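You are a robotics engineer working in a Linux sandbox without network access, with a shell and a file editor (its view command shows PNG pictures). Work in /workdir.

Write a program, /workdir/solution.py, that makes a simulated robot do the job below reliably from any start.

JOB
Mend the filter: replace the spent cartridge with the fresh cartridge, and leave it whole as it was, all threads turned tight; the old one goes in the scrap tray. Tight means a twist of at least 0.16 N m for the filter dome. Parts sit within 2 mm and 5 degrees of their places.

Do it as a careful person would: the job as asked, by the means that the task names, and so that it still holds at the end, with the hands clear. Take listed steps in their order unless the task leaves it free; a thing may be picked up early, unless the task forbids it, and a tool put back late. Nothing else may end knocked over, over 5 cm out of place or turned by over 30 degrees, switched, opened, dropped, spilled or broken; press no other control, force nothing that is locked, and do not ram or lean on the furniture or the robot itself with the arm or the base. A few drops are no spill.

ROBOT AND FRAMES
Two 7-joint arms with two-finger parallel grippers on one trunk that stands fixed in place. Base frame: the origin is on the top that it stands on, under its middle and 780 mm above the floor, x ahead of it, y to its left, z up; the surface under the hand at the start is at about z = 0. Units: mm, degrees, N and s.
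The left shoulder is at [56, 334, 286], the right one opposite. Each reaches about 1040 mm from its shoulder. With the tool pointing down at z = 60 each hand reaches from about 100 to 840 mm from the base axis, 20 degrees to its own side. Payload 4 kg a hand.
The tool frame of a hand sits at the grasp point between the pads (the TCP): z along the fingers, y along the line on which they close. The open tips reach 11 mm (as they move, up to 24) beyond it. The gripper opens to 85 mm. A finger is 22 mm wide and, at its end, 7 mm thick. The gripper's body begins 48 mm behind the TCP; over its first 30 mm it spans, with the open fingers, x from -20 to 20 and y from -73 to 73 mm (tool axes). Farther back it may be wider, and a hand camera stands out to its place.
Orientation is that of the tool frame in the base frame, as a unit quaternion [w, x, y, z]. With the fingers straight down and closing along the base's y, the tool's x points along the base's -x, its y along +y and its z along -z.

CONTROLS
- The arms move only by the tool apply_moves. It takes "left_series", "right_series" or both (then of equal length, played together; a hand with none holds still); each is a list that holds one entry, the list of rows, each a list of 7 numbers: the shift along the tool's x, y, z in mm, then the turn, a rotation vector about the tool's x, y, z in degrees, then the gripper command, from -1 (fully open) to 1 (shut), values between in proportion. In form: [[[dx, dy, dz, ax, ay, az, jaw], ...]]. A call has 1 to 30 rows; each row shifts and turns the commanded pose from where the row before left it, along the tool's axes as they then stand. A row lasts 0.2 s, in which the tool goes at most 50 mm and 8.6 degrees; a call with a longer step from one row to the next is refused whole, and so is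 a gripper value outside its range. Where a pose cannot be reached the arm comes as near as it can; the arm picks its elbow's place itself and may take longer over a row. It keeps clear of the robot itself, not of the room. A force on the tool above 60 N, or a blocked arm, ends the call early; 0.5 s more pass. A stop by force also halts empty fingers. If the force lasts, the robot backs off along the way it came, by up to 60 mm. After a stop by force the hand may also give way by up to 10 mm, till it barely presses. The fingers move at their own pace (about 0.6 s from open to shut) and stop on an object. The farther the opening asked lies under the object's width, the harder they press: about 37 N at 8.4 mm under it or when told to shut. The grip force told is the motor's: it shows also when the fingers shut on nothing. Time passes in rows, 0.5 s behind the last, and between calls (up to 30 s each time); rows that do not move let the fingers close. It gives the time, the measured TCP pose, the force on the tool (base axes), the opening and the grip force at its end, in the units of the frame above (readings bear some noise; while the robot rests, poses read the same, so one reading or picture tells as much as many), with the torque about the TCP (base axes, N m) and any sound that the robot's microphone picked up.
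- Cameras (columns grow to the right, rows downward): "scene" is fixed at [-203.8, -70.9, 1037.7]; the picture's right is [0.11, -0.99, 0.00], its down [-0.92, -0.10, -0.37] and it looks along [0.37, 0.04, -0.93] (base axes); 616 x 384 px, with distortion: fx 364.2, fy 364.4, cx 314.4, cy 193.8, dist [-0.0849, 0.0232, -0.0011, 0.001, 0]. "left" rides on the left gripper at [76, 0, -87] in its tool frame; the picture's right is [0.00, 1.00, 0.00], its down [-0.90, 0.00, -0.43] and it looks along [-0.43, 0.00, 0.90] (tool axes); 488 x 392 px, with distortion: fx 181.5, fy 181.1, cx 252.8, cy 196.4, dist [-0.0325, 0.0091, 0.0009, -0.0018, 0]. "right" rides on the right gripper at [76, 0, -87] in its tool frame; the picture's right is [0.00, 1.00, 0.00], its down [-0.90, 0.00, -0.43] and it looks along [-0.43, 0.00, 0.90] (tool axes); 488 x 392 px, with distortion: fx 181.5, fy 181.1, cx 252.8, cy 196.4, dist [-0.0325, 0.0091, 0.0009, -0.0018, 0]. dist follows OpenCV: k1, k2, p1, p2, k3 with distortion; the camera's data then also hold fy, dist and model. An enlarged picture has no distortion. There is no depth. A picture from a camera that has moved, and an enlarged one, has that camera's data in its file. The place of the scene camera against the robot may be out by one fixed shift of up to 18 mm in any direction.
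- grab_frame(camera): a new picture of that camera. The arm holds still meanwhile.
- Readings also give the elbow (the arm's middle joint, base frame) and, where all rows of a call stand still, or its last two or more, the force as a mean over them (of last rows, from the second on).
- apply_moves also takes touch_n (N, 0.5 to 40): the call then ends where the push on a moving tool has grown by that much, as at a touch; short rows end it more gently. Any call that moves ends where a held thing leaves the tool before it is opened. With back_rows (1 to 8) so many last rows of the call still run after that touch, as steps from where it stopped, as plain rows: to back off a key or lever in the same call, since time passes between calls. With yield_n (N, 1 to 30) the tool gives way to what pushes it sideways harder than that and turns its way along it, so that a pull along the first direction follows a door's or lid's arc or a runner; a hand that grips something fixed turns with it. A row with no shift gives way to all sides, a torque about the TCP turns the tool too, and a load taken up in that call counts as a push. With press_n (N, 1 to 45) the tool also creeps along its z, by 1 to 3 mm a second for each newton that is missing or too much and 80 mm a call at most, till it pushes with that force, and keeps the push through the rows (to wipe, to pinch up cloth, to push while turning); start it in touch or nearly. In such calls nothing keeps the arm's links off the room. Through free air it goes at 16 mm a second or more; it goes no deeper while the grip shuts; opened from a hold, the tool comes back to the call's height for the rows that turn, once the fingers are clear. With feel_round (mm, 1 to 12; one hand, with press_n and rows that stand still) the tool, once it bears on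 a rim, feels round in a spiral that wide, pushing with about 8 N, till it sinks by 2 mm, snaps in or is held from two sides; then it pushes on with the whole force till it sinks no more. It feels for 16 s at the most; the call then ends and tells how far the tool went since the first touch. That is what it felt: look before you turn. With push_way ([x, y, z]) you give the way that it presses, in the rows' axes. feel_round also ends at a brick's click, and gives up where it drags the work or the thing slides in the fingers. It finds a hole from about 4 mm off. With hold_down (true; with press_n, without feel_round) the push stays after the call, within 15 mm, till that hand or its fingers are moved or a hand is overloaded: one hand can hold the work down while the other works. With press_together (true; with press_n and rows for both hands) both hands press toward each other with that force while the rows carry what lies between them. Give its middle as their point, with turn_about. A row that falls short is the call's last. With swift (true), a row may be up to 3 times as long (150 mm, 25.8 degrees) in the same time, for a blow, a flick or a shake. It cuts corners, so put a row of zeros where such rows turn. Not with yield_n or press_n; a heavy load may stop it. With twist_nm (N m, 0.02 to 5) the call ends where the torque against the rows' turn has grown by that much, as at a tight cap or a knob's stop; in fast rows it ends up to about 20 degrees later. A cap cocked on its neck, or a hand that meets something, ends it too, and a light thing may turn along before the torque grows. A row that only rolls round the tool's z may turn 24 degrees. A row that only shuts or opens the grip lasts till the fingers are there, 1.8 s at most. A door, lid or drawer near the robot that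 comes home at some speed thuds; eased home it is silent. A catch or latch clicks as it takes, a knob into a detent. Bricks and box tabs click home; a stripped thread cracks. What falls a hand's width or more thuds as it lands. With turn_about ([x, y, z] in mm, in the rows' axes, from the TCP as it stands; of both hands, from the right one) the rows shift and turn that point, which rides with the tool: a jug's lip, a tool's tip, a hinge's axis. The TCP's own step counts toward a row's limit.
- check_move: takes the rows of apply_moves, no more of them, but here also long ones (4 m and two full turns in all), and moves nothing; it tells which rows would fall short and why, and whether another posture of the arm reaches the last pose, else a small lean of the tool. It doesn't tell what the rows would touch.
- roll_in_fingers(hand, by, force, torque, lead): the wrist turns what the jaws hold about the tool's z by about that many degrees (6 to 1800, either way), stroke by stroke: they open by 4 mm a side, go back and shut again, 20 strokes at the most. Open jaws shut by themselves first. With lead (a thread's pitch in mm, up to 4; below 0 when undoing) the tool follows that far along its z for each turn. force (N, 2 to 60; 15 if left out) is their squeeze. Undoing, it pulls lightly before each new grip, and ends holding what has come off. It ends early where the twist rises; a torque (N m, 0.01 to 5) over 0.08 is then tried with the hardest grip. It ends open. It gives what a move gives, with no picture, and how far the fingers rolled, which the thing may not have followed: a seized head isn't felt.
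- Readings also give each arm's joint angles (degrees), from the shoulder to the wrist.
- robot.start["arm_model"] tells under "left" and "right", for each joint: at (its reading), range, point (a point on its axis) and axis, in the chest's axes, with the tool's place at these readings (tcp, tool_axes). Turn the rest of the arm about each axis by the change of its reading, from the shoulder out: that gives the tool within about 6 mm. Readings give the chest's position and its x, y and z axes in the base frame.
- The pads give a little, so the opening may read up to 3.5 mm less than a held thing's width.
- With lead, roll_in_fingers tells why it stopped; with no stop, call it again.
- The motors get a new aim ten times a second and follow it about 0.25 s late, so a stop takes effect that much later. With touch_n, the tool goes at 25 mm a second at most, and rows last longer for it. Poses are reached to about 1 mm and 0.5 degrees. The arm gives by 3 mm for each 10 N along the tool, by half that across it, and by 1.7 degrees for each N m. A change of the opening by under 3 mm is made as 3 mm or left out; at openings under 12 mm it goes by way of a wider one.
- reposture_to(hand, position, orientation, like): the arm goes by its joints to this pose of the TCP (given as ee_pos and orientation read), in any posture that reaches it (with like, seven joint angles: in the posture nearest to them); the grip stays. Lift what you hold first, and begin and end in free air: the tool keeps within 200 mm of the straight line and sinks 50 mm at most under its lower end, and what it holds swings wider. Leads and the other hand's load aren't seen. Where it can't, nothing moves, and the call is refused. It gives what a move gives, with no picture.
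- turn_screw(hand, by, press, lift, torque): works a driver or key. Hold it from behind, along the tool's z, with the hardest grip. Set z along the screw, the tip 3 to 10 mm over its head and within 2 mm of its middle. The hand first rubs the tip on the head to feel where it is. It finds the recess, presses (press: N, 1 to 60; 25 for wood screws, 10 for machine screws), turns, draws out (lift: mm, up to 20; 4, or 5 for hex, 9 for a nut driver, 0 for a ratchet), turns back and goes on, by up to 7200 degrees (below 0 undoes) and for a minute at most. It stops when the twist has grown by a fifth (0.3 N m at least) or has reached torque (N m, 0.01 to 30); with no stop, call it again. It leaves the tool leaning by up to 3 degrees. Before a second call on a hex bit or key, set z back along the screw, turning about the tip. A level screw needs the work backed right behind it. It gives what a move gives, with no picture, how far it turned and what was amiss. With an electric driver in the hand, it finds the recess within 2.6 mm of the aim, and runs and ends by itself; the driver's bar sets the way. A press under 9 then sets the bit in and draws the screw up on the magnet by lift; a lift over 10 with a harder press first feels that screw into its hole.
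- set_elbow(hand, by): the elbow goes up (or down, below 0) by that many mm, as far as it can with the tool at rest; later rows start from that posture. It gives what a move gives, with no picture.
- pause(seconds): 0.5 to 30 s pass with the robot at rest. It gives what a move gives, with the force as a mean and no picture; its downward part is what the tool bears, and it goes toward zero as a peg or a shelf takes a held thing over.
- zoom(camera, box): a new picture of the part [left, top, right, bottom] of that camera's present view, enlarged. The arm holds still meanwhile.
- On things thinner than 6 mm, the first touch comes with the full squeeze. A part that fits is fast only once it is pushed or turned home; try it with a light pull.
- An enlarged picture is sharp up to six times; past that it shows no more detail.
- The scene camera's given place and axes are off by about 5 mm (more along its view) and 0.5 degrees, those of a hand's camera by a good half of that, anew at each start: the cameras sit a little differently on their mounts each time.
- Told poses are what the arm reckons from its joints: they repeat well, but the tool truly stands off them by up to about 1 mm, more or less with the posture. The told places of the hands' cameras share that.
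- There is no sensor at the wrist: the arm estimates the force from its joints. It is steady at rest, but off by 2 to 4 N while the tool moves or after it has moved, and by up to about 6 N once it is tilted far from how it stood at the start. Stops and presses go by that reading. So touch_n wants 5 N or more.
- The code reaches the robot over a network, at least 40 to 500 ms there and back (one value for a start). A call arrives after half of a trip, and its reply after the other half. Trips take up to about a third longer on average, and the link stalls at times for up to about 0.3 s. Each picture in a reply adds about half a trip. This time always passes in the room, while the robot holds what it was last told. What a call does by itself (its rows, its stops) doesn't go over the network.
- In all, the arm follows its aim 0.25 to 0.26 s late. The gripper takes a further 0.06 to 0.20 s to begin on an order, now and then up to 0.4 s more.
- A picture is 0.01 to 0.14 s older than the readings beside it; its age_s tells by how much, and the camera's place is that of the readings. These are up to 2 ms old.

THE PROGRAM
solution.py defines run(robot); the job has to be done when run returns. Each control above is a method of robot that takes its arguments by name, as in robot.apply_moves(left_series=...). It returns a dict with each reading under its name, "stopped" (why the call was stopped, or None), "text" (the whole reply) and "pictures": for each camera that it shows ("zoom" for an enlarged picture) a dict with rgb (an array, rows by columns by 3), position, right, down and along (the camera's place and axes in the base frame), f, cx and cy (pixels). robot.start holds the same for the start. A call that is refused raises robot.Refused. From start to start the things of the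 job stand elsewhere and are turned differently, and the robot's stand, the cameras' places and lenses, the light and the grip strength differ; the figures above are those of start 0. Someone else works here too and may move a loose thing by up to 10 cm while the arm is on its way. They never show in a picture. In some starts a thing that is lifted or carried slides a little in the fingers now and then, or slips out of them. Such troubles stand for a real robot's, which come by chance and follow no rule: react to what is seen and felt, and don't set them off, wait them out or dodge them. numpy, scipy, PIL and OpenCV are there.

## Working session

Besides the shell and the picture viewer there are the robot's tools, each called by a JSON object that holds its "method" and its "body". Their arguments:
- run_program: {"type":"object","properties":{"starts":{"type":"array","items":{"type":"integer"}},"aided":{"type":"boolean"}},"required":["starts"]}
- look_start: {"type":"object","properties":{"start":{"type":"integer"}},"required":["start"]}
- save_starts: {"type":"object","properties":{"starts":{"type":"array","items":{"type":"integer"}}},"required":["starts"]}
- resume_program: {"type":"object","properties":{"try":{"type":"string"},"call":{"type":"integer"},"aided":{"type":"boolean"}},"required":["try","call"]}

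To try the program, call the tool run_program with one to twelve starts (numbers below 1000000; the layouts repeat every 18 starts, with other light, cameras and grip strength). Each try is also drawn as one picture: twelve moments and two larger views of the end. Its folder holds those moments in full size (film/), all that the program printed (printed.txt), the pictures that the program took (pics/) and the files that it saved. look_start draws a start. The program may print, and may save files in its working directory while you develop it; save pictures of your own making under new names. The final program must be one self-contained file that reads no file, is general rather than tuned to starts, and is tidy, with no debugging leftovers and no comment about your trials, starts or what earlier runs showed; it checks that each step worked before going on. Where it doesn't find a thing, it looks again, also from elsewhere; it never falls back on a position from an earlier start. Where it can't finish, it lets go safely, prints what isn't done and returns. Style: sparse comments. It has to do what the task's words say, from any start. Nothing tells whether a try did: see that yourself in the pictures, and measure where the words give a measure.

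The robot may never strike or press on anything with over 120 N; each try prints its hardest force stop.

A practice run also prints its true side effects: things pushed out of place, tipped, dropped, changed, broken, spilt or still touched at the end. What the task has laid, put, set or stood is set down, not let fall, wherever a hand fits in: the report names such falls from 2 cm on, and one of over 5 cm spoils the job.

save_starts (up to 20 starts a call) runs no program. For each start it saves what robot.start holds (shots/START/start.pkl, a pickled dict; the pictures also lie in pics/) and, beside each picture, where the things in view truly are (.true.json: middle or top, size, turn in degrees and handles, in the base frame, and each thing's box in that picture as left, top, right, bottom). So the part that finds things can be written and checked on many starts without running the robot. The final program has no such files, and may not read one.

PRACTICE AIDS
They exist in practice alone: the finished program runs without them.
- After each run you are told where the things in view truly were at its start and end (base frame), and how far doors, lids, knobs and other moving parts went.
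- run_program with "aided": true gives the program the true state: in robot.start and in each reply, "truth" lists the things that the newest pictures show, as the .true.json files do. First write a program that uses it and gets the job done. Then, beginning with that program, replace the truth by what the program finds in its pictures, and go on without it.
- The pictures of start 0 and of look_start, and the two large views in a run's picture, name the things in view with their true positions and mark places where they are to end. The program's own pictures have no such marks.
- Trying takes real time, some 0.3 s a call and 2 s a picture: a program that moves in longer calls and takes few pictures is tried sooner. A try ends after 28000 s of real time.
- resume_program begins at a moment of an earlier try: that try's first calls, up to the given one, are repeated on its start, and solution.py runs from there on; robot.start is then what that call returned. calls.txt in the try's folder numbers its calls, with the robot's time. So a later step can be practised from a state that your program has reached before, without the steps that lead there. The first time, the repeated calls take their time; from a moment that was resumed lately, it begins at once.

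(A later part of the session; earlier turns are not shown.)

View /workdir/runs/019_start19/film.png

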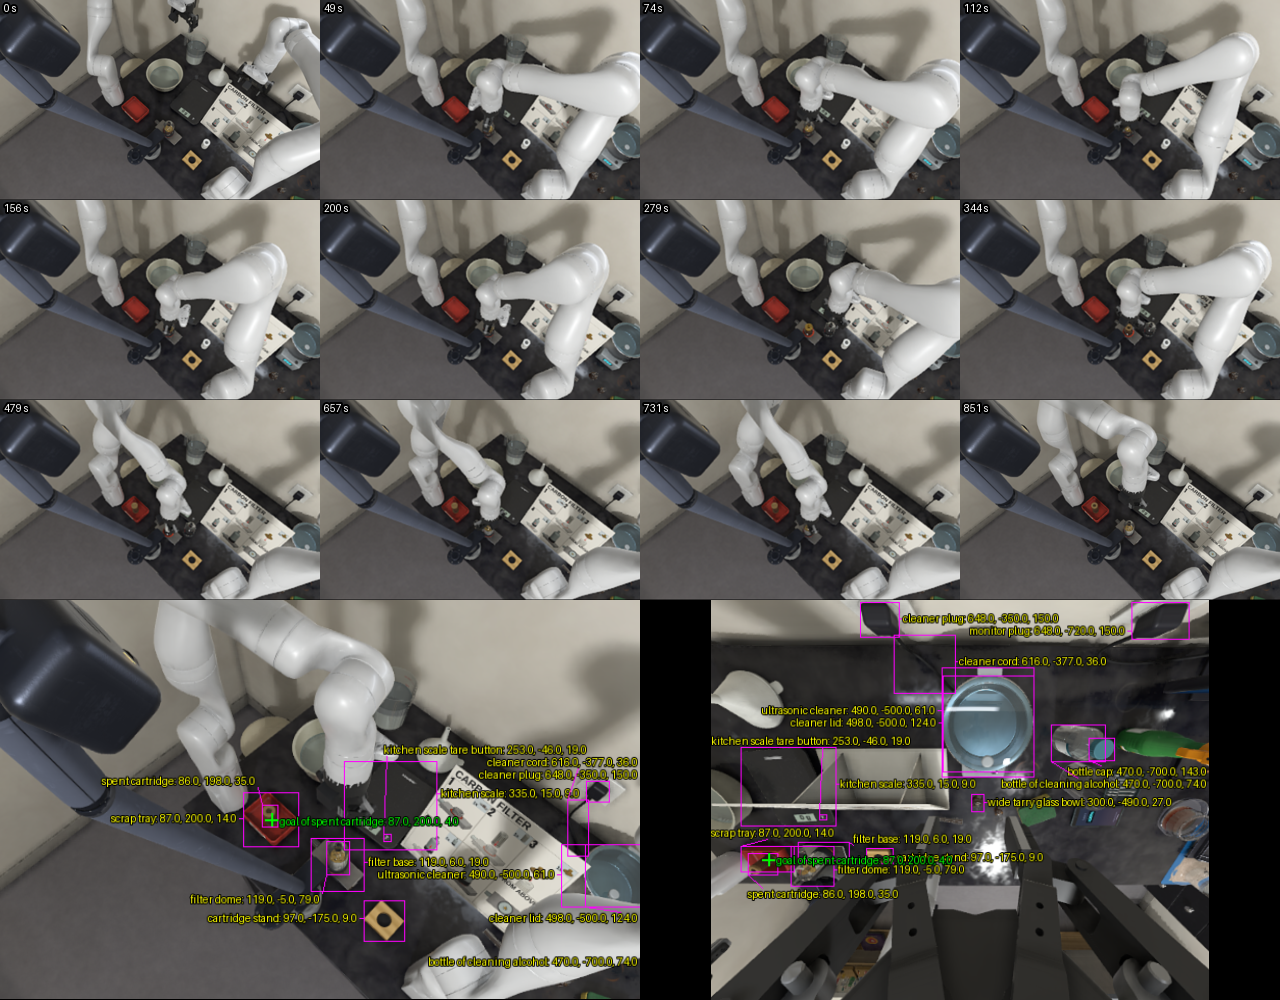

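```bash
cd /workdir && cat mk.sh && wc -l src/?_*.py && cat src/a_head.py src/b_view.py src/c_things.py
```

```text
#!/bin/sh
# ./mk.sh [dev files...]
cd /workdir; cat src/?_*.py "$@" > solution.py; python -m py_compile solution.py
   52 src/a_head.py
   94 src/b_view.py
  259 src/c_things.py
  193 src/d_arm.py
  172 src/e_bench.py
  496 src/f_job.py
 1266 total
"""Replace the spent cartridge of a screw-dome filter, using the hand cameras and touch.

A pose is [x, y, z, roll, pitch, heading] of the TCP: the heading is the side on which the
camera rides, and a positive pitch leans the hand over toward that side.
"""
from itertools import islice, product

import cv2
import numpy as np
from scipy.optimize import least_squares
from scipy.spatial.transform import Rotation

UP = np.array([0., 0., 1.])


class Trouble(Exception):
    pass


def turn(vector):
    return Rotation.from_rotvec(vector, degrees=True).as_matrix()


def unit(v):
    return v / np.maximum(np.linalg.norm(v, axis=-1, keepdims=True), 1e-9)


def level(degrees):
    a = np.radians(degrees)
    return np.stack([np.cos(a), np.sin(a), 0 * a], -1)


def bearing(v):
    return np.degrees(np.arctan2(v[1], v[0]))


def wrap(degrees):
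    return (degrees + 180) % 360 - 180


def tilt(axis):
    return np.degrees(np.arccos(np.clip(axis[2], -1, 1)))


def apart(a, b):
    return float(np.hypot(a[0] - b[0], a[1] - b[1]))


def lattice(centre, half, step):
    ticks = np.arange(-(half // step), half // step + 1) * step
    x, y = np.meshgrid(ticks, ticks, indexing='ij')
    return np.stack([x, y, 0 * x], -1) + centre


# ---- pictures ----

class View:
    """A hand camera's picture. mount is the lens's offset from the TCP and a small turn, in its axes."""

    def __init__(self, picture, tcp, mount):
        self.picture, self.tcp, self.mount = picture, tcp, mount
        self.rgb = np.asarray(picture['rgb'], np.float32)
        self.told = np.array([picture[k] for k in ('right', 'down', 'along')], float).T
        self.eye = tcp + self.told @ mount[:3]
        tone = cv2.GaussianBlur(np.log(self.rgb + 40), (0, 0), .7 if 'dist' in picture else 1.)
        gx, gy = cv2.Sobel(tone, -1, 1, 0, scale=1 / 8), cv2.Sobel(tone, -1, 0, 1, scale=1 / 8)
        self.slope = np.dstack([gx.mean(2), gy.mean(2)])
        self.tensor = np.dstack([(gx * gx - gy * gy).mean(2), 2 * (gx * gy).mean(2)])
        self.energy = (gx * gx + gy * gy).mean(2)
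        self.grain = self.tensor / (self.energy + 4 * np.median(self.energy) + 3e-4)[..., None]
        self.hsv = cv2.cvtColor(cv2.GaussianBlur(self.rgb / 255, (0, 0), .8), cv2.COLOR_RGB2HSV)

    def project(self, points, mount=None):
        p, mount = self.picture, self.mount if mount is None else mount
        q = ((points - self.tcp) @ self.told - mount[:3]) @ turn(mount[3:])
        depth = np.maximum(q[..., 2], 1.)
        x, y = np.clip(q[..., 0] / depth, -3, 3), np.clip(q[..., 1] / depth, -3, 3)
        if 'dist' in p:
            k1, k2, p1, p2, k3 = p['dist']
            r2 = x * x + y * y
            s = 1 + r2 * (k1 + r2 * (k2 + r2 * k3))
            x, y = x * s + 2 * p1 * x * y + p2 * (r2 + 2 * x * x), y * s + p1 * (r2 + 2 * y * y) + 2 * p2 * x * y
        return np.stack([p['cx'] + p['f'] * x, p['cy'] + p.get('fy', p['f']) * y], -1)

    def scale(self, point):
        """Pixels to the millimetre at a point."""
        return self.picture['f'] / max((point - self.eye) @ self.told[:, 2], 1.)

    def shows(self, pixels):
        return np.all((pixels > 1) & (pixels < np.array(self.rgb.shape[1::-1]) - 2), -1)

    def read(self, image, pixels):
        flat = pixels.reshape(-1, 2).astype(np.float32)
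        table = np.resize(flat, (len(flat) // 1024 + 1, 1024, 2))
        values = cv2.remap(np.asarray(image, np.float32), table, None, cv2.INTER_LINEAR)
        return values.reshape(-1, *image.shape[2:])[:len(flat)].reshape(pixels.shape[:-1] + image.shape[2:])

    def normals(self, points, tangents):
        pixels = self.project(points)
        along = unit(self.project(points + tangents * .5) - pixels)
        return pixels, along[..., ::-1] * (1, -1)

    def agreement(self, field, points, tangents, shifts=np.zeros((1, 3))):
        """For each shift of an outline, how well the picture's edges run along it (0 to 1)."""
        n = self.normals(points + shifts.mean(0), tangents)[1]
        return (self.read(field, self.project(points + shifts[:, None])) * doubled(n)).sum(-1).mean(-1)

    def softened(self, slack):
        return cv2.GaussianBlur(self.grain, (0, 0), slack)

    def edges(self, points, tangents, reach, rising=False):
        """The strongest edge across each outline point: pixel, normal and weight."""
        pixels, n = self.normals(points, tangents)
        offsets = np.linspace(-1, 1, 25) * max(reach * self.scale(points.mean(0)), 1.5)
        probes = pixels[:, None] + n[:, None] * offsets[:, None]
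        if rising:
            strength = (self.read(self.slope, probes) * n[:, None]).sum(-1)
        else:
            strength = np.sqrt(np.maximum((self.read(self.tensor, probes) * doubled(n)[:, None]).sum(-1), 0))
        rows = np.arange(len(points))
        best = np.argmax(strength * np.exp(-.7 * (offsets / offsets[-1]) ** 2), 1).clip(1, 23)
        a, b, c = (strength[rows, best + k] for k in (-1, 0, 1))
        peak = offsets[best] + (offsets[1] - offsets[0]) * np.clip((c - a) / np.maximum(4 * b - 2 * a - 2 * c, 1e-9), -2, 2)
        found = pixels + n * peak[:, None]
        weight = (self.read(self.grain, found) * doubled(n)).sum(-1).clip(0, 1)
        return found, n, weight * self.shows(found) * (b > 0)


def doubled(n):
    return np.stack([n[..., 0] ** 2 - n[..., 1] ** 2, 2 * n[..., 0] * n[..., 1]], -1)


def brass(hsv):
    return (np.abs(hsv[..., 0] - 42) < 18) & (hsv[..., 1] > .33) & (hsv[..., 2] > .2)


def red(hsv):
    return (np.abs(wrap(hsv[..., 0] - 2)) < 17) & (hsv[..., 1] > .42) & (hsv[..., 2] > .15)


def white(hsv):
    return (hsv[..., 1] < .27) & (hsv[..., 2] > .36)


def brown(hsv):
    return (np.abs(hsv[..., 0] - 26) < 18) & (hsv[..., 1] > .22) & (hsv[..., 2] > .1)


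# ---- the things of the job ----

def solve(residuals, start):
    return least_squares(residuals, start, loss='soft_l1', max_nfev=40).x


def misfit(view, points, edges, reach, mount=None):
    """How far outline points lie from their edges, weighted so that an outline counts as a few readings."""
    found, normals, weight = edges
    off = ((view.project(points, mount) - found) * normals).sum(-1) / view.scale(points.mean(0))
    soft = .12 + .25 * reach
    return weight * off / np.hypot(1, off / soft) / (.15 * np.sqrt(len(points) / 8))


class Part:
    """A round part. Its profile and rims are (height, radius); foot and axis say where it is.

    It is gripped at the height hold, where it is width wide, with the TCP reach behind that place.
    tilts are the angles at which it can lie, and match is the score that shows it in a picture.
    """

    def __init__(self, name, profile, rims, colour, hold, reach, width, tilts, match):
        self.name, self.rims, self.colour, self.tilts, self.match = name, rims, colour, tilts, match
        self.heights, self.radii = np.array(profile, float).T
        self.height, self.radius = self.heights[-1], self.radii.max()
        self.hold, self.reach, self.width = hold, reach, width
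        self.foot, self.axis, self.known = None, UP, False

    @property
    def middle(self):
        return self.foot + self.axis * self.height / 2

    def place(self, foot, axis=UP):
        self.foot, self.axis, self.known = foot, axis, True

    def lift(self, axis):
        """The foot's height over the surface that the part rests on."""
        return -np.min(self.heights * axis[2] - self.radii * np.hypot(axis[0], axis[1]))

    def hides(self, points, eye, foot, axis, margin=-.5):
        rays = points + unit(eye - points) * np.arange(1., self.height + 2 * self.radius)[:, None, None] - foot
        h = rays @ axis
        r = np.linalg.norm(rays - h[..., None] * axis, axis=-1)
        inside = (np.abs(h - self.height / 2) < self.height / 2 + margin)
        return (inside & (r < np.interp(h, self.heights, self.radii) + margin)).any(0)

    def outline(self, eye, foot, axis, above=-np.inf):
        """Points and tangents of the rims and flanks that are seen from eye."""
        rise = (eye - foot) @ axis
        distance = np.linalg.norm(eye - foot - rise * axis)
        u = unit(eye - foot - rise * axis + 1e-6 * np.cross(axis, [.6, .8, 0]))
        v = np.cross(axis, u)
        points, tangents = [], []
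        for h, r in self.rims:
            a = np.linspace(0, 2 * np.pi, int(10 + 1.6 * r), endpoint=False)[:, None]
            points += list(foot + h * axis + r * (np.cos(a) * u + np.sin(a) * v))
            tangents += list(np.cos(a) * v - np.sin(a) * u)
        for h0, r0, h1, r1 in zip(self.heights, self.radii, self.heights[1:], self.radii[1:]):
            cos = (r0 - (r0 - r1) / (h1 - h0) * (rise - h0)) / max(distance, 1e-6)
            for side in (-1, 1) if abs(cos) < .95 and h1 - h0 > 4 else ():
                out = cos * u + side * np.sqrt(1 - cos ** 2) * v
                a, b = foot + h0 * axis + r0 * out, foot + h1 * axis + r1 * out
                for s in np.linspace(0, 1, int((h1 - h0) / 5) + 2)[1:-1]:
                    points.append(a + s * (b - a))
                    tangents.append(unit(b - a))
        points, tangents = np.array(points), np.array(tangents)
        seen = ~self.hides(points, eye, foot, axis) & (points[:, 2] > above)
        return points[seen], tangents[seen]

    def tint(self, view, points, foot, axis):
        """The share of the part's picture that has its colour."""
        if self.colour is None:
            return 1.
        inner = .7 * points + .3 * (foot + axis * self.height / 2)
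        return float(view.read(self.colour(view.hsv), view.project(inner)).mean())

    def guesses(self, view, centre, half, step, axes, floors=(0,)):
        """Resting places around centre where the picture suits the part, best first."""
        found, tile = [], min(half, 24)
        field = view.softened(max(.45 * step * view.scale(centre), .6))
        mask = self.colour and cv2.blur(self.colour(view.hsv).astype(np.float32), (int(12 * view.scale(centre)) + 1,) * 2)
        for corner in lattice(centre, half + tile - 1, 2 * tile).reshape(-1, 3):
            for floor in floors:
                cells = lattice(corner, tile, step).reshape(-1, 3)
                pixels = view.project(cells)
                cells = cells[view.shows(pixels) & (view.read(mask, pixels) > .25 if self.colour else True)]
                for axis in axes if len(cells) else ():
                    z = floor + self.lift(axis) + axis[2] * self.height / 2
                    feet = view.eye + (cells - view.eye) * (z - view.eye[2]) / (centre[2] - view.eye[2]) - axis * self.height / 2
                    points, tangents = self.outline(view.eye, feet.mean(0), axis)
                    scores = view.agreement(field, points, tangents, feet - feet.mean(0))
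                    k = np.argmax(scores)
                    tint = self.tint(view, points + feet[k] - feet.mean(0), feet[k], axis)
                    found.append((scores[k] * min(1., 1.5 * tint), feet[k], axis))
        return sorted(found, key=lambda guess: -guess[0])

    def refine(self, view, foot, axis, slack, above=-np.inf, reaches=(2.5, 1.5, .8)):
        """Fit the outline; slack is how far it may move sideways and up (mm) and lean (degrees)."""
        spread = np.array([slack[0], slack[0], slack[1], slack[2], slack[2], slack[2]], float)
        pivot, x = foot + axis * self.hold, np.zeros(6)
        for reach in reaches:
            R = turn(x[3:])
            now = pivot + x[:3] - R @ axis * self.hold, R @ axis
            points, tangents = self.outline(view.eye, *now, above)
            edges = view.edges(points, tangents, reach)
            local = (points - pivot - x[:3]) @ R
            x = solve(lambda y: np.r_[misfit(view, pivot + y[:3] + local @ turn(y[3:]).T, edges, reach), y / spread], x)
        axis = turn(x[3:]) @ axis
        foot = pivot + x[:3] - axis * self.hold
        points, tangents = self.outline(view.eye, foot, axis, above)
        score = view.agreement(view.softened(.7), points, tangents)[0]
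        return score * min(1., 1.5 * self.tint(view, points, foot, axis)), foot, axis


def make_parts():
    tube, lips = [(0, 16), (62, 16)], [(0, 15.8), (0, 7.6), (62, 15.88), (62, 7.6)]
    return (
        Part('dome', [(0, 27), (18, 27), (18.1, 25), (86, 25), (97.5, 7.8), (118, 7.8)],
             [(0, 27), (18, 27), (86, 24.8), (97.5, 7.5), (118, 7.7), (118, 5.1)], None, 74, 9, 49, (92,), .42),
        Part('brass screen', [(0, 6), (7, 6), (7.1, 17.8), (9, 17.8), (9.1, 6.3), (24, 6.3)],
             [(0, 6), (8, 17.95), (9.1, 6.3), (24, 6.3)], brass, 14, 20, 13, (30, 127), .6),
        Part('spent cartridge', tube, lips, brown, 47, 9, 31, (90,), .52),
        Part('fresh cartridge', tube, lips, white, 47, 9, 31, (90,), .52))


class Base:
    """The filter's plate, with the socket and the threaded neck at its middle."""
    PLATE, SEAL, NECK, PITCH = 18., 20., 38., 3.
    SEATS = 22., 77., 26.  # where the cartridge, the screen and the loose dome have their feet

    def __init__(self, dome):
        self.dome, self.centre, self.yaw, self.known = dome, None, 0., False

    def at(self, z):
        return self.centre + UP * z

    @staticmethod
    def outline(centre, yaw):
        points, tangents = [], []
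        for k, (out, half) in enumerate([(64.5, 24), (27.5, 60)] * 2):
            s = np.arange(-half, half + 1, 3.)[:, None]
            points += list(centre + 16.6 * UP + out * level(yaw + 90. * k) + s * level(yaw + 90. * k + 90))
            tangents += [level(yaw + 90. * k + 90)] * len(s)
        return np.array(points), np.array(tangents)

    def open_outline(self, view, centre, yaw):
        points, tangents = self.outline(centre, yaw)
        seen = view.shows(view.project(points)) & ~self.dome.hides(points, view.eye, centre + 17 * UP, UP, 2.5)
        return points[seen], tangents[seen], seen

    def guesses(self, view, centre, half, step):
        """Places and turns around centre where the picture suits the plate, best first."""
        found, tile = [], min(half, 24)
        field, reds = view.softened(max(.45 * step * view.scale(centre), .6)), red(view.hsv)
        marks = cv2.dilate((brass(view.hsv) | reds).astype(np.uint8), np.ones((int(25 * view.scale(centre)) + 1,) * 2))
        for corner in lattice(centre, half + tile - 1, 2 * tile).reshape(-1, 3):
            cells = lattice(corner, tile, step).reshape(-1, 3)
            if half > tile:
                cells = cells[sum(view.read(marks, view.project(cells + UP * z)) for z in self.SEATS[:2]) > .5]
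            for yaw in self.yaw + np.arange(-90, 90, 1.4 * step) if len(cells) else ():
                points, tangents, seen = self.open_outline(view, cells.mean(0), yaw)
                if seen.mean() > .25:
                    scores = view.agreement(field, points, tangents, cells - cells.mean(0))
                    best = cells[np.argmax(scores)]
                    inner = .8 * (points - cells.mean(0)) + best + 3.5 * UP
                    found.append((scores.max() * (1 - view.read(reds, view.project(inner)).mean()), best, yaw))
        return sorted(found, key=lambda guess: -guess[0])

    def fit(self, views, near, half, told_mount=None):
        """Fit the plate in some views, and keep a good fit. Given the told mount, the true one is fitted too."""
        self.known = False
        seeds = [guess[1:] for view in views for guess in self.guesses(view, near, half, 1.5)[:1]]
        if len(seeds) < len(views):
            return False
        x = np.r_[seeds[0][0][:2], seeds[0][1], views[0].mount]
        free = 3 if told_mount is None else 9
        for reach in (4, 2.5, 1.5, .8):
            seen = []
            for view, seed in zip(views, seeds):
                points, tangents, kept = self.open_outline(view, *seed)
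                seen.append((view, kept, view.edges(points, tangents, reach, rising=True)))

            def residuals(y):
                y = np.r_[y, x[free:]]
                points = self.outline(np.r_[y[:2], 0], y[2])[0]
                prior = (y[3:] - told_mount) / [4, 4, 6, .35, .35, .35] if free > 3 else []
                return np.concatenate([misfit(v, points[kept], edges, reach, y[3:]) for v, kept, edges in seen] + [prior])

            x = np.r_[solve(residuals, x[:free]), x[free:]]
            seeds = [(np.r_[x[:2], 0], x[2])] * len(views)
            for view in views:
                view.mount = x[3:]
        self.score = min(view.agreement(view.softened(.7), *self.open_outline(view, *seeds[0])[:2])[0] for view in views)
        if self.score > .55:
            (self.centre, self.yaw), self.known = seeds[0], True
        return self.known


class Tray:
    FLOOR, RIM = 4., 28.

    def __init__(self):
        self.centre, self.yaw, self.half, self.known = np.zeros(3), 0., np.zeros(2), False

    def find(self, view, base):
        cells = lattice(np.r_[view.tcp[:2], self.RIM / 2], 450, 2)
        mask = view.read(red(view.hsv), view.project(cells)) > .5
        mask &= np.linalg.norm(cells - base.at(self.RIM / 2), axis=-1) > 36
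        count, labels = cv2.connectedComponents(cv2.dilate(mask.astype(np.uint8), np.ones((7, 7))))
        for label in sorted(range(1, count), key=lambda k: -np.sum(labels == k))[:3]:
            blob = cells[mask & (labels == label)][:, :2].astype(np.float32)
            centre, size, yaw = cv2.minAreaRect(blob)
            if 80 < min(size) < 120 and 110 < max(size) < 160 and 4 * len(blob) > .4 * size[0] * size[1]:
                self.centre, self.yaw, self.half, self.known = np.r_[centre, 0], yaw, np.array(size) / 2 - 6, True
                return True
        return False

    def holds(self, point, margin):
        return self.known and bool(np.all(np.abs((point - self.centre) @ turn([0, 0, self.yaw]))[:2] < self.half - margin))

    def rim(self):
        square = [(s, t) for s, t in product(np.linspace(-1, 1, 9), repeat=2) if max(abs(s), abs(t)) == 1]
        return self.centre[:2] + (square * self.half) @ turn([0, 0, self.yaw])[:2, :2].T


class Counter:
    """Which parts of the counter have been seen bare: ever, since glare moves between views, and lately."""
    STEP = 3

    def __init__(self):
        self.cells = lattice(np.array([250., 0, 0]), 600, self.STEP)
        self.ever = self.lately = np.zeros(self.cells.shape[:2], bool)

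    def add(self, view, fingertips):
        pixels = view.project(self.cells)
        seen = view.shows(pixels) & (pixels[..., 1] < view.project(fingertips)[1] - 5)
        seen &= np.linalg.norm(self.cells - view.eye, axis=-1) < 1.5 * view.eye[2]
        if not seen.any():
            return
        _, saturation, value = np.moveaxis(view.read(view.hsv, pixels), -1, 0)
        energy = view.read(view.energy, pixels)
        distance = np.linalg.norm(self.cells[..., :2] - view.tcp[:2], axis=-1)
        near = seen & (distance < distance[seen].min() + 180)
        busy = value > 1.9 * np.median(value[near]) + .04
        busy |= (saturation > .4) & (value > .2)
        busy |= energy > 5 * np.median(energy[near]) + 1e-3
        self.lately = seen & (cv2.dilate(busy.astype(np.uint8), np.ones((3, 3))) == 0)
        self.ever = self.ever | self.lately

    def block(self, point):
        self.ever = self.ever & (np.linalg.norm(self.cells[..., :2] - point[:2], axis=-1) > 30)

    def room(self, points, lately=False):
        """How far each point is from anything that isn't bare counter."""
        free = cv2.distanceTransform((self.lately if lately else self.ever).astype(np.uint8), cv2.DIST_L2, 5)
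        index = np.rint((points[..., :2] - self.cells[0, 0, :2]) / self.STEP).astype(int).clip(0, len(self.cells) - 1)
        return free[index[..., 0], index[..., 1]] * self.STEP
```

```bash
cd /workdir && cat src/d_arm.py src/e_bench.py
```

```text
# ---- the arms ----

def axes(pose):
    return Rotation.from_euler('xyz', pose[..., 3:], degrees=True).as_matrix() * [1, -1, -1]


def plumb(point, z, heading):
    return np.array([point[0], point[1], z, 0, 0, heading], float)


def shifted(pose, shift, heading=0.):
    return pose + np.r_[shift, 0, 0, heading]


def backed(pose, z):
    """The pose drawn back along the fingers until the TCP is at least at height z."""
    along = axes(pose)[:, 2]
    return shifted(pose, along * max(z - pose[2], 0) / min(along[2], -.6))


class Load:
    """A held part: its foot and axis in the tool's frame, and the tilt at which it is to be let go."""

    def __init__(self, part, width, foot, axis, pose):
        self.part, self.width, self.last_tilt = part, width, 0.
        self.fix(foot, axis, pose)

    def fix(self, foot, axis, pose):
        self.foot, self.axis = (foot - pose[:3]) @ axes(pose), axis @ axes(pose)
        self.slant = np.degrees(np.arctan2(self.axis[0], -self.axis[2]))

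    def at(self, pose):
        return pose[:3] + axes(pose) @ self.foot, axes(pose) @ self.axis

    def bottom(self, pose):
        foot, axis = self.at(pose)
        return foot[2] - self.part.lift(axis)

    def resting(self, site, heading):
        """The pose that has the part resting with its middle over the site."""
        pose = np.array([0, 0, 0, 0, self.last_tilt - self.slant, heading])
        foot, axis = self.at(pose)
        middle = foot + axis * self.part.height / 2
        return shifted(pose, site - np.r_[middle[:2], self.bottom(pose)])

    def balls(self):
        part, across = self.part, np.cross(self.axis, [0, 1, 0])
        ring = level(np.arange(0, 360, 45.))[:, :2] @ [across, [0, 1, 0]]
        return np.array([[*(self.foot + h * self.axis + (part.radius - 4) * out), 5]
                         for h in np.linspace(5, part.height - 5, 4) for out in ring])


class Arm:
    """One arm. aim is the pose that it was last told."""

    def __init__(self, robot, side):
        self.robot, self.side, self.reply = robot, side, robot.start
        self.sign = 1 if side == 'left' else -1
        self.shoulder = np.array([56., 334. * self.sign, 286.])
        self.aim, self.opening, self.load = self.pose, 85., None
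        self.lens = robot.start['pictures'][side]
        told = np.array([self.lens[k] for k in ('right', 'down', 'along')], float).T
        self.lens_axes = axes(self.aim).T @ told
        self.told_mount = np.r_[(self.lens['position'] - self.aim[:3]) @ told, 0, 0, 0]
        self.mount, self.calibrated = self.told_mount, False

    def __getitem__(self, name):
        return np.array(self.reply[f'{self.side}_{name}'], float)

    @property
    def pose(self):
        tool = Rotation.from_quat(np.roll(self['orientation'], -1)).as_matrix()
        roll, pitch, heading = Rotation.from_matrix(tool * [1, -1, -1]).as_euler('xyz', degrees=True)
        near = self.facing(self['ee_pos']) - self.sign * self['joint angles'][6]
        return np.r_[self['ee_pos'], roll, pitch, near + wrap(heading - near)]

    def facing(self, point):
        return bearing(point - self.shoulder)

    def headings(self, point):
        return self.facing(point) + np.arange(-150, 151, 10.)

    def suits(self, poses):
        """A rough test of reach, by the wrist's distance and the bend that it needs."""
        along = axes(poses)[:, :, 2]
        wrist = poses[:, :3] - 310 * along - self.shoulder
        span, out = np.linalg.norm(wrist, axis=-1), unit(wrist * [1, 1, 0])
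        drop = np.arccos(np.clip((span ** 2 + 314 ** 2 - 420 ** 2) / (628 * span), -1, 1)) - np.arcsin(wrist[:, 2] / span)
        bend = np.arctan2(-along[:, 2], (along * out).sum(-1)) - drop
        return (span > 255) & (span < 700) & (bend > .15) & (bend < 1.95)

    def ask(self, control, **arguments):
        try:
            return getattr(self.robot, control)(**arguments)
        except self.robot.Refused as refusal:
            raise Trouble(f'{control} was refused: {refusal}') from None

    def do(self, control, **arguments):
        self.reply, load = self.ask(control, **arguments), self.load
        if load and ('left the tool' in (self.reply['stopped'] or '') or self['finger_gap'] < load.width - 6):
            self.aim, self.load = self.pose, None
            load.part.foot = load.at(self.aim)[0]
            raise Trouble(f'the {load.part.name} slipped out of the fingers')
        return self.reply['stopped']

    def series(self, poses):
        """Rows in steps of 0.1, with each remainder carried on to the next."""
        rows, p, R = [], self.aim[:3], axes(self.aim)
        for pose in poses:
            shift = np.round(R.T @ (pose[:3] - p), 1)
            twist = np.round(Rotation.from_matrix(R.T @ axes(pose)).as_rotvec(degrees=True), 1)
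            p, R = p + R @ shift, R @ turn(twist)
            rows.append([float(v) for v in (*shift, *twist, 1 - self.opening / 42.5)])
        return {self.side + '_series': [rows]}

    def reaches(self, poses):
        path = []
        for a, b in zip([self.aim] + poses, poses):
            path += list(np.linspace(a, b, int(np.abs(b - a)[3:].max() // 60) + 2)[1:])
        try:
            return 'fall short' not in self.ask('check_move', **self.series(path))['text']
        except Trouble:
            return False

    def play(self, poses, **options):
        for k in range(0, len(poses), 30):
            before, after = self.aim, poses[k:k + 30][-1]
            stopped = self.do('apply_moves', **self.series(poses[k:k + 30]), **options)
            if stopped and 'lies on the row' in stopped:
                way = after[:3] - before[:3]
                self.aim = before + (after - before) * ((self.pose[:3] - before[:3]) @ way) / max(way @ way, 1e-9)
            else:
                self.aim = self.pose if stopped else after.copy()
            if stopped:
                return stopped
        return None

    def line(self, goal, step, swing=8.):
        d = goal - self.aim
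        n = max(np.linalg.norm(d[:3]) / step, (np.hypot(d[3], d[4]) + abs(d[5])) / swing)
        weights = np.ones(1) if n <= 1 else np.r_[.5, np.ones(int(np.ceil(n)) - 1), .5]
        return [self.aim + d * s for s in np.cumsum(weights) / weights.sum()]

    def go(self, goal, step=20.):
        """A move through free air."""
        stopped = self.play(self.line(goal, step))
        miss = self.pose - self.aim
        if stopped or np.linalg.norm(miss[:3]) > 8 or np.abs(miss[3:]).max() > 4:
            self.play([self.pose])
            raise Trouble(stopped or f'the {self.side} arm fell short of its goal')
        self.aim = self.aim + .25 * miss

    def settle(self, goal):
        """A move that is trimmed until the reading agrees with the goal."""
        self.go(goal, 8)
        for _ in range(3):
            self.do('pause', seconds=.5)
            miss = (goal - self.pose) * [1, 1, 1, .5, .5, .5]
            if np.linalg.norm(miss[:2]) < .35 and abs(miss[2]) < .8:
                break
            self.play([self.aim + .85 * np.clip(miss, -2, 2)])
        self.aim = goal.copy()

    def feel(self, goal, force, step):
        """Move toward the goal, and tell whether something was met."""
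        return self.play(self.line(goal, step), touch_n=force) is not None

    def grip(self, opening):
        self.opening = opening
        self.play([self.aim])
        return float(self['finger_gap'])

    def swing(self, point, joints):
        self.go(shifted(self.aim, UP * max(point[2] - self.aim[2], 0)), 35)
        stopped = self.do('reposture_to', hand=self.side, position=list(point), orientation=[0, 1, 0, 0], like=list(joints))
        self.aim = self.pose
        if stopped:
            raise Trouble(stopped)

    def look(self, point=None, radius=0.):
        """A picture of the hand's camera, enlarged around a point if one is given."""
        self.do('pause', seconds=.5)
        pose, lens = self.pose, self.lens
        if point is None:
            return View(self.ask('grab_frame', camera=self.side)['pictures'][self.side], pose[:3], self.mount)
        x, y, depth = (point - pose[:3]) @ axes(pose) @ self.lens_axes - self.mount[:3]
        size, scale = np.array(np.shape(lens['rgb'])[1::-1]), lens['f'] / max(depth, 1.)
        half = size * np.clip(radius * scale / size[1], 1 / 12, 1 / 2)
        middle = np.clip([lens['cx'] + scale * x, lens['cy'] + scale * y], half, size - half)
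        box = [int(v) for v in (*(middle - half), *(middle + half))]
        return View(self.ask('zoom', camera=self.side, box=box)['pictures']['zoom'], pose[:3], self.mount)


# ---- room to move ----

SEAT, TRAY, ASIDE = 'seat', 'tray', 'aside'
SLACK = 16  # the fingers open this much wider than what they take

# upright cylinders (x, y, radius, bottom, top): the counter and the robot's own trunk
FIXTURES = ([(0, 0, 5000, -100, 0), (0, 0, 50, 0, 95), (20, 0, 35, 95, 118), (54, 12, 17, 95, 118), (54, -12, 17, 95, 118),
             (60, 330, 52, 0, 600), (60, -330, 52, 0, 600)]
            + [(14 - .238 * z, 0, 34, z - 20, z + 20) for z in range(135, 700, 40)])


def hand_balls(opening):
    """The hand as balls (x, y, z, radius) in the tool's frame."""
    balls = [(80, 0, -100, 28), (45, 0, -115, 28), (0, 0, -85, 38), (0, 0, -130, 42),
             (0, 0, -185, 50), (0, 0, -245, 50), (0, 0, -310, 60)]
    for side in (-1, 1):
        balls += [(0, side * (opening / 2 + 1), 14, 9), (0, side * (opening / 2 + 4), -10, 11),
                  (0, side * (opening / 2 + 12), -36, 15), (0, side * (36 + .2 * opening), -62, 22)]
    return np.array(balls, float)


def clearances(poses, balls, posts):
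    """For each pose and ball, the gap to the nearest post, and the ball's place."""
    centres = poses[:, None, :3] + balls[:, :3] @ axes(poses).transpose(0, 2, 1)
    beside = np.linalg.norm(centres[..., None, :2] - posts[:, :2], axis=-1) - posts[:, 2]
    beyond = np.maximum(centres[..., 2:] - posts[:, 4], posts[:, 3] - centres[..., 2:])
    gaps = np.hypot(beside.clip(0), beyond.clip(0)) + np.maximum(beside, beyond).clip(max=0)
    return gaps.min(-1) - balls[:, 3], centres


def cheapest(options):
    return sorted((option for option in options if option[0] < np.inf), key=lambda option: option[0])


class Bench:
    """What is known to stand where, and the ways for a hand among it. stack is what sits on the base."""

    def __init__(self):
        self.parts = self.dome, self.screen, self.spent, self.fresh = make_parts()
        self.base, self.tray, self.counter = Base(self.dome), Tray(), Counter()
        self.stack = [self.spent, self.screen, self.dome]

    def posts(self, without=None):
        posts, base = [], self.base
        if base.centre is not None:
            posts += [(*(base.centre + s * level(base.yaw))[:2], r, 0, base.PLATE)
                      for s, r in ((-72, 12), (-40, 36), (0, 32), (40, 36), (72, 12))]
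            posts.append((*base.centre[:2], 22, 0, base.NECK))
        if self.tray.known:
            posts += [(*point, 4, 0, self.tray.RIM) for point in self.tray.rim()]
        for part in self.parts:
            for h in np.linspace(0, part.height, 4) if part.known and part is not without else ():
                x, y, z = part.foot + h * part.axis
                posts.append((x, y, part.radius, 0, z + part.radius * np.hypot(*part.axis[:2])))
        return np.array(posts + FIXTURES, float)

    def raised(self, pose, load):
        """The pose lifted until its load is clear of all that it stands in."""
        foot, axis = load.at(pose)
        posts = self.posts(load.part)[:-len(FIXTURES)]
        under = np.linalg.norm(posts[:, :2] - (foot + axis * load.part.height / 2)[:2], axis=-1) < posts[:, 2] + load.part.radius
        return shifted(pose, UP * max(posts[under, 4].max(initial=self.tray.RIM) + 16 - load.bottom(pose), 0))

    def route(self, arm, start, goal, load):
        """Up, over and down, as low and as straight as clears everything; None if there is no such way."""
        balls = np.vstack([hand_balls(load.width), load.balls()]) if load else hand_balls(85)
        posts = self.posts(load and load.part)
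        need = np.minimum(clearances(np.array([start, goal]), balls, posts)[0].min(0) - 1, 14)
        ways = product(range(0, 220, 20), (0, 50, 100, 170), (.5, 0, 1))
        for rise, detour, turned in sorted(ways, key=lambda way: way[0] + .6 * way[1]):
            a, b = (np.r_[end[:2], max(start[2], goal[2]) + rise, end[3:]] for end in (start, goal))
            middle = a + (b - a) * np.repeat([.5, turned], 3) + [detour, 0, 0, 0, 0, 0]
            path = np.vstack([np.linspace(a, middle, 20), np.linspace(middle, b, 20)])
            if (clearances(path, balls, posts)[0] > need).all() and arm.suits(path[5:-5]).all():
                return [a, middle, b, goal] if detour or turned != .5 else [a, b, goal]
        return None

    def costs(self, arm, poses, opening, part):
        """How awkward each pose is: crowded, over clutter, leaning, facing the trunk or near the wrist's end."""
        balls = hand_balls(opening)
        gaps, centres = clearances(poses, balls, self.posts(part))
        low = (1 - (centres[..., 2] - balls[:, 3]) / 260).clip(0)
        cost = ((20 - gaps).clip(0) ** 2 / 4 + .1 * low * (balls[:, 3] + 10 - self.counter.room(centres)).clip(0)).sum(-1)
        cost += poses[:, 4] ** 2 / 40 - 3 * (level(poses[:, 5]) * unit(poses[:, :3] * [1, 1, 0])).sum(-1)
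        cost += 2 * ((poses[:, 5] - arm.facing(poses[:, :3].mean(0))) / 150) ** 4
        return np.where((gaps.min(-1) > -3) & arm.suits(poses), cost, np.inf)

    def stroke(self, arm):
        """The headings between which this arm can turn the dome, or None."""
        headings = arm.headings(self.base.centre)
        z = self.base.SEAL + self.dome.hold + self.dome.reach
        costs = self.costs(arm, np.array([plumb(self.base.centre, z, h) for h in headings]), 60, self.dome)
        for n in (18, 9):
            cost, k = min((costs[k:k + n].sum() + costs[k + n] / 100, k) for k in range(len(costs) - n))
            if cost < np.inf:
                return headings[k], headings[k + n]
        return None

    def grasps(self, arm, part, goal):
        """Ways to take hold of the part: (cost, pose, load)."""
        angle, floor = tilt(part.axis), part.foot[2] - part.lift(part.axis)
        hold, reach, width, slant = part.hold, part.reach, part.width, 16 if part is self.screen else 91
        if angle > 110:  # on its head, the screen offers only its rim, and is tipped over onto its stub
            hold, reach, width, slant = 8, 9, 2 * part.radius, 91
        ways = [(part.foot, part.axis)]
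        if angle < 8:
            turns = list(product(arm.headings(part.foot), (0, 15, -15, 30, -30)))
        else:
            facing = arm.facing(part.foot)
            turns = list(product(facing + wrap(bearing(part.axis) - facing + np.array([0, 180])), range(-60, 61, 15)))
            if part in (self.spent, self.fresh):
                ways.append((part.foot + part.axis * part.height, -part.axis))
        options = []
        for (foot, axis), (heading, pitch) in product(ways, turns):
            pose = np.r_[foot + hold * axis, 0, pitch, heading]
            along = axes(pose)[:, 2]
            pose = backed(shifted(pose, -reach * along), floor + 2 - 24 * along[2] + 11 * np.hypot(*along[:2]))
            load = Load(part, width, foot, axis, pose)
            if goal == TRAY or angle > 110:
                load.last_tilt = wrap(load.slant + pitch) * (1 if goal == TRAY else 35 / angle)
            if abs(load.last_tilt - load.slant) < 76 and (abs(load.slant) < slant or angle > 110):
                options.append((pose, load))
        costs = self.costs(arm, np.array([pose for pose, _ in options]), width + SLACK, part)
        return cheapest((cost, *option) for cost, option in zip(costs, options))

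    def sites(self, part, goal):
        """Where the part can be set down: (cost, point)."""
        if goal == SEAT:
            return [(0, self.base.at(self.base.SEATS[len(self.stack)]))]
        if goal == TRAY:
            return [(0, self.tray.centre + UP * self.tray.FLOOR)]
        centre, room = self.base.centre, part.radius + 8
        cells = lattice(centre, 200, 10).reshape(-1, 3)
        distance = np.linalg.norm(cells - centre, axis=-1)
        free = (distance > part.radius + 55) & (cells[:, 0] > 50) & (self.counter.room(cells) > room)
        ways = np.linspace(centre + unit(cells - centre) * np.minimum(distance, 85)[:, None], cells, 30)
        cost = distance + 100 * (self.counter.room(ways).min(0) == 0) + 40 * (self.counter.room(cells, lately=True) < room)
        for other in self.parts:
            if other.known and other is not part and other not in self.stack:
                gap = np.linalg.norm((cells - other.middle)[:, :2], axis=-1) - part.radius - other.radius
                free &= gap > 40 + other.height / 2 * np.hypot(*other.axis[:2])
                cost += (80 - gap).clip(0)
        return cheapest(zip(cost[free] / 2, cells[free]))[:25]

    def placings(self, arm, load, goal):
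        """Ways to set the load down: (cost, site, pose)."""
        options = []
        for cost, site in self.sites(load.part, goal):
            poses = np.array([load.resting(site, heading) for heading in arm.headings(site)])
            options += zip(cost + self.costs(arm, poses, load.width + SLACK, load.part), [site] * len(poses), poses)
        return cheapest(options)

    def plans(self, arm, part, goal):
        """Ways to bring the part to its goal: (cost, grasp, load, pose at the goal)."""
        plans, placings = [], {}
        for cost, grasp, load in self.grasps(arm, part, goal):
            pitch = round(load.last_tilt - load.slant)
            if pitch not in placings:
                placings[pitch] = self.placings(arm, load, goal)
            plans += [(cost + more, grasp, load, rest) for more, _, rest in placings[pitch][:1]]
        return cheapest(plans)

    def hover(self, grasp, part):
        """Where the hand waits before a grasp, with the part in its view."""
        top = part.foot[2] + np.max(part.heights * part.axis[2] + part.radii * np.hypot(*part.axis[:2]))
        return backed(grasp, top + 55)

    def in_tray(self, part):
        return (part.known and self.tray.holds(part.middle, 10)
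                and part.foot[2] - part.lift(part.axis) < self.tray.RIM / 2)
```

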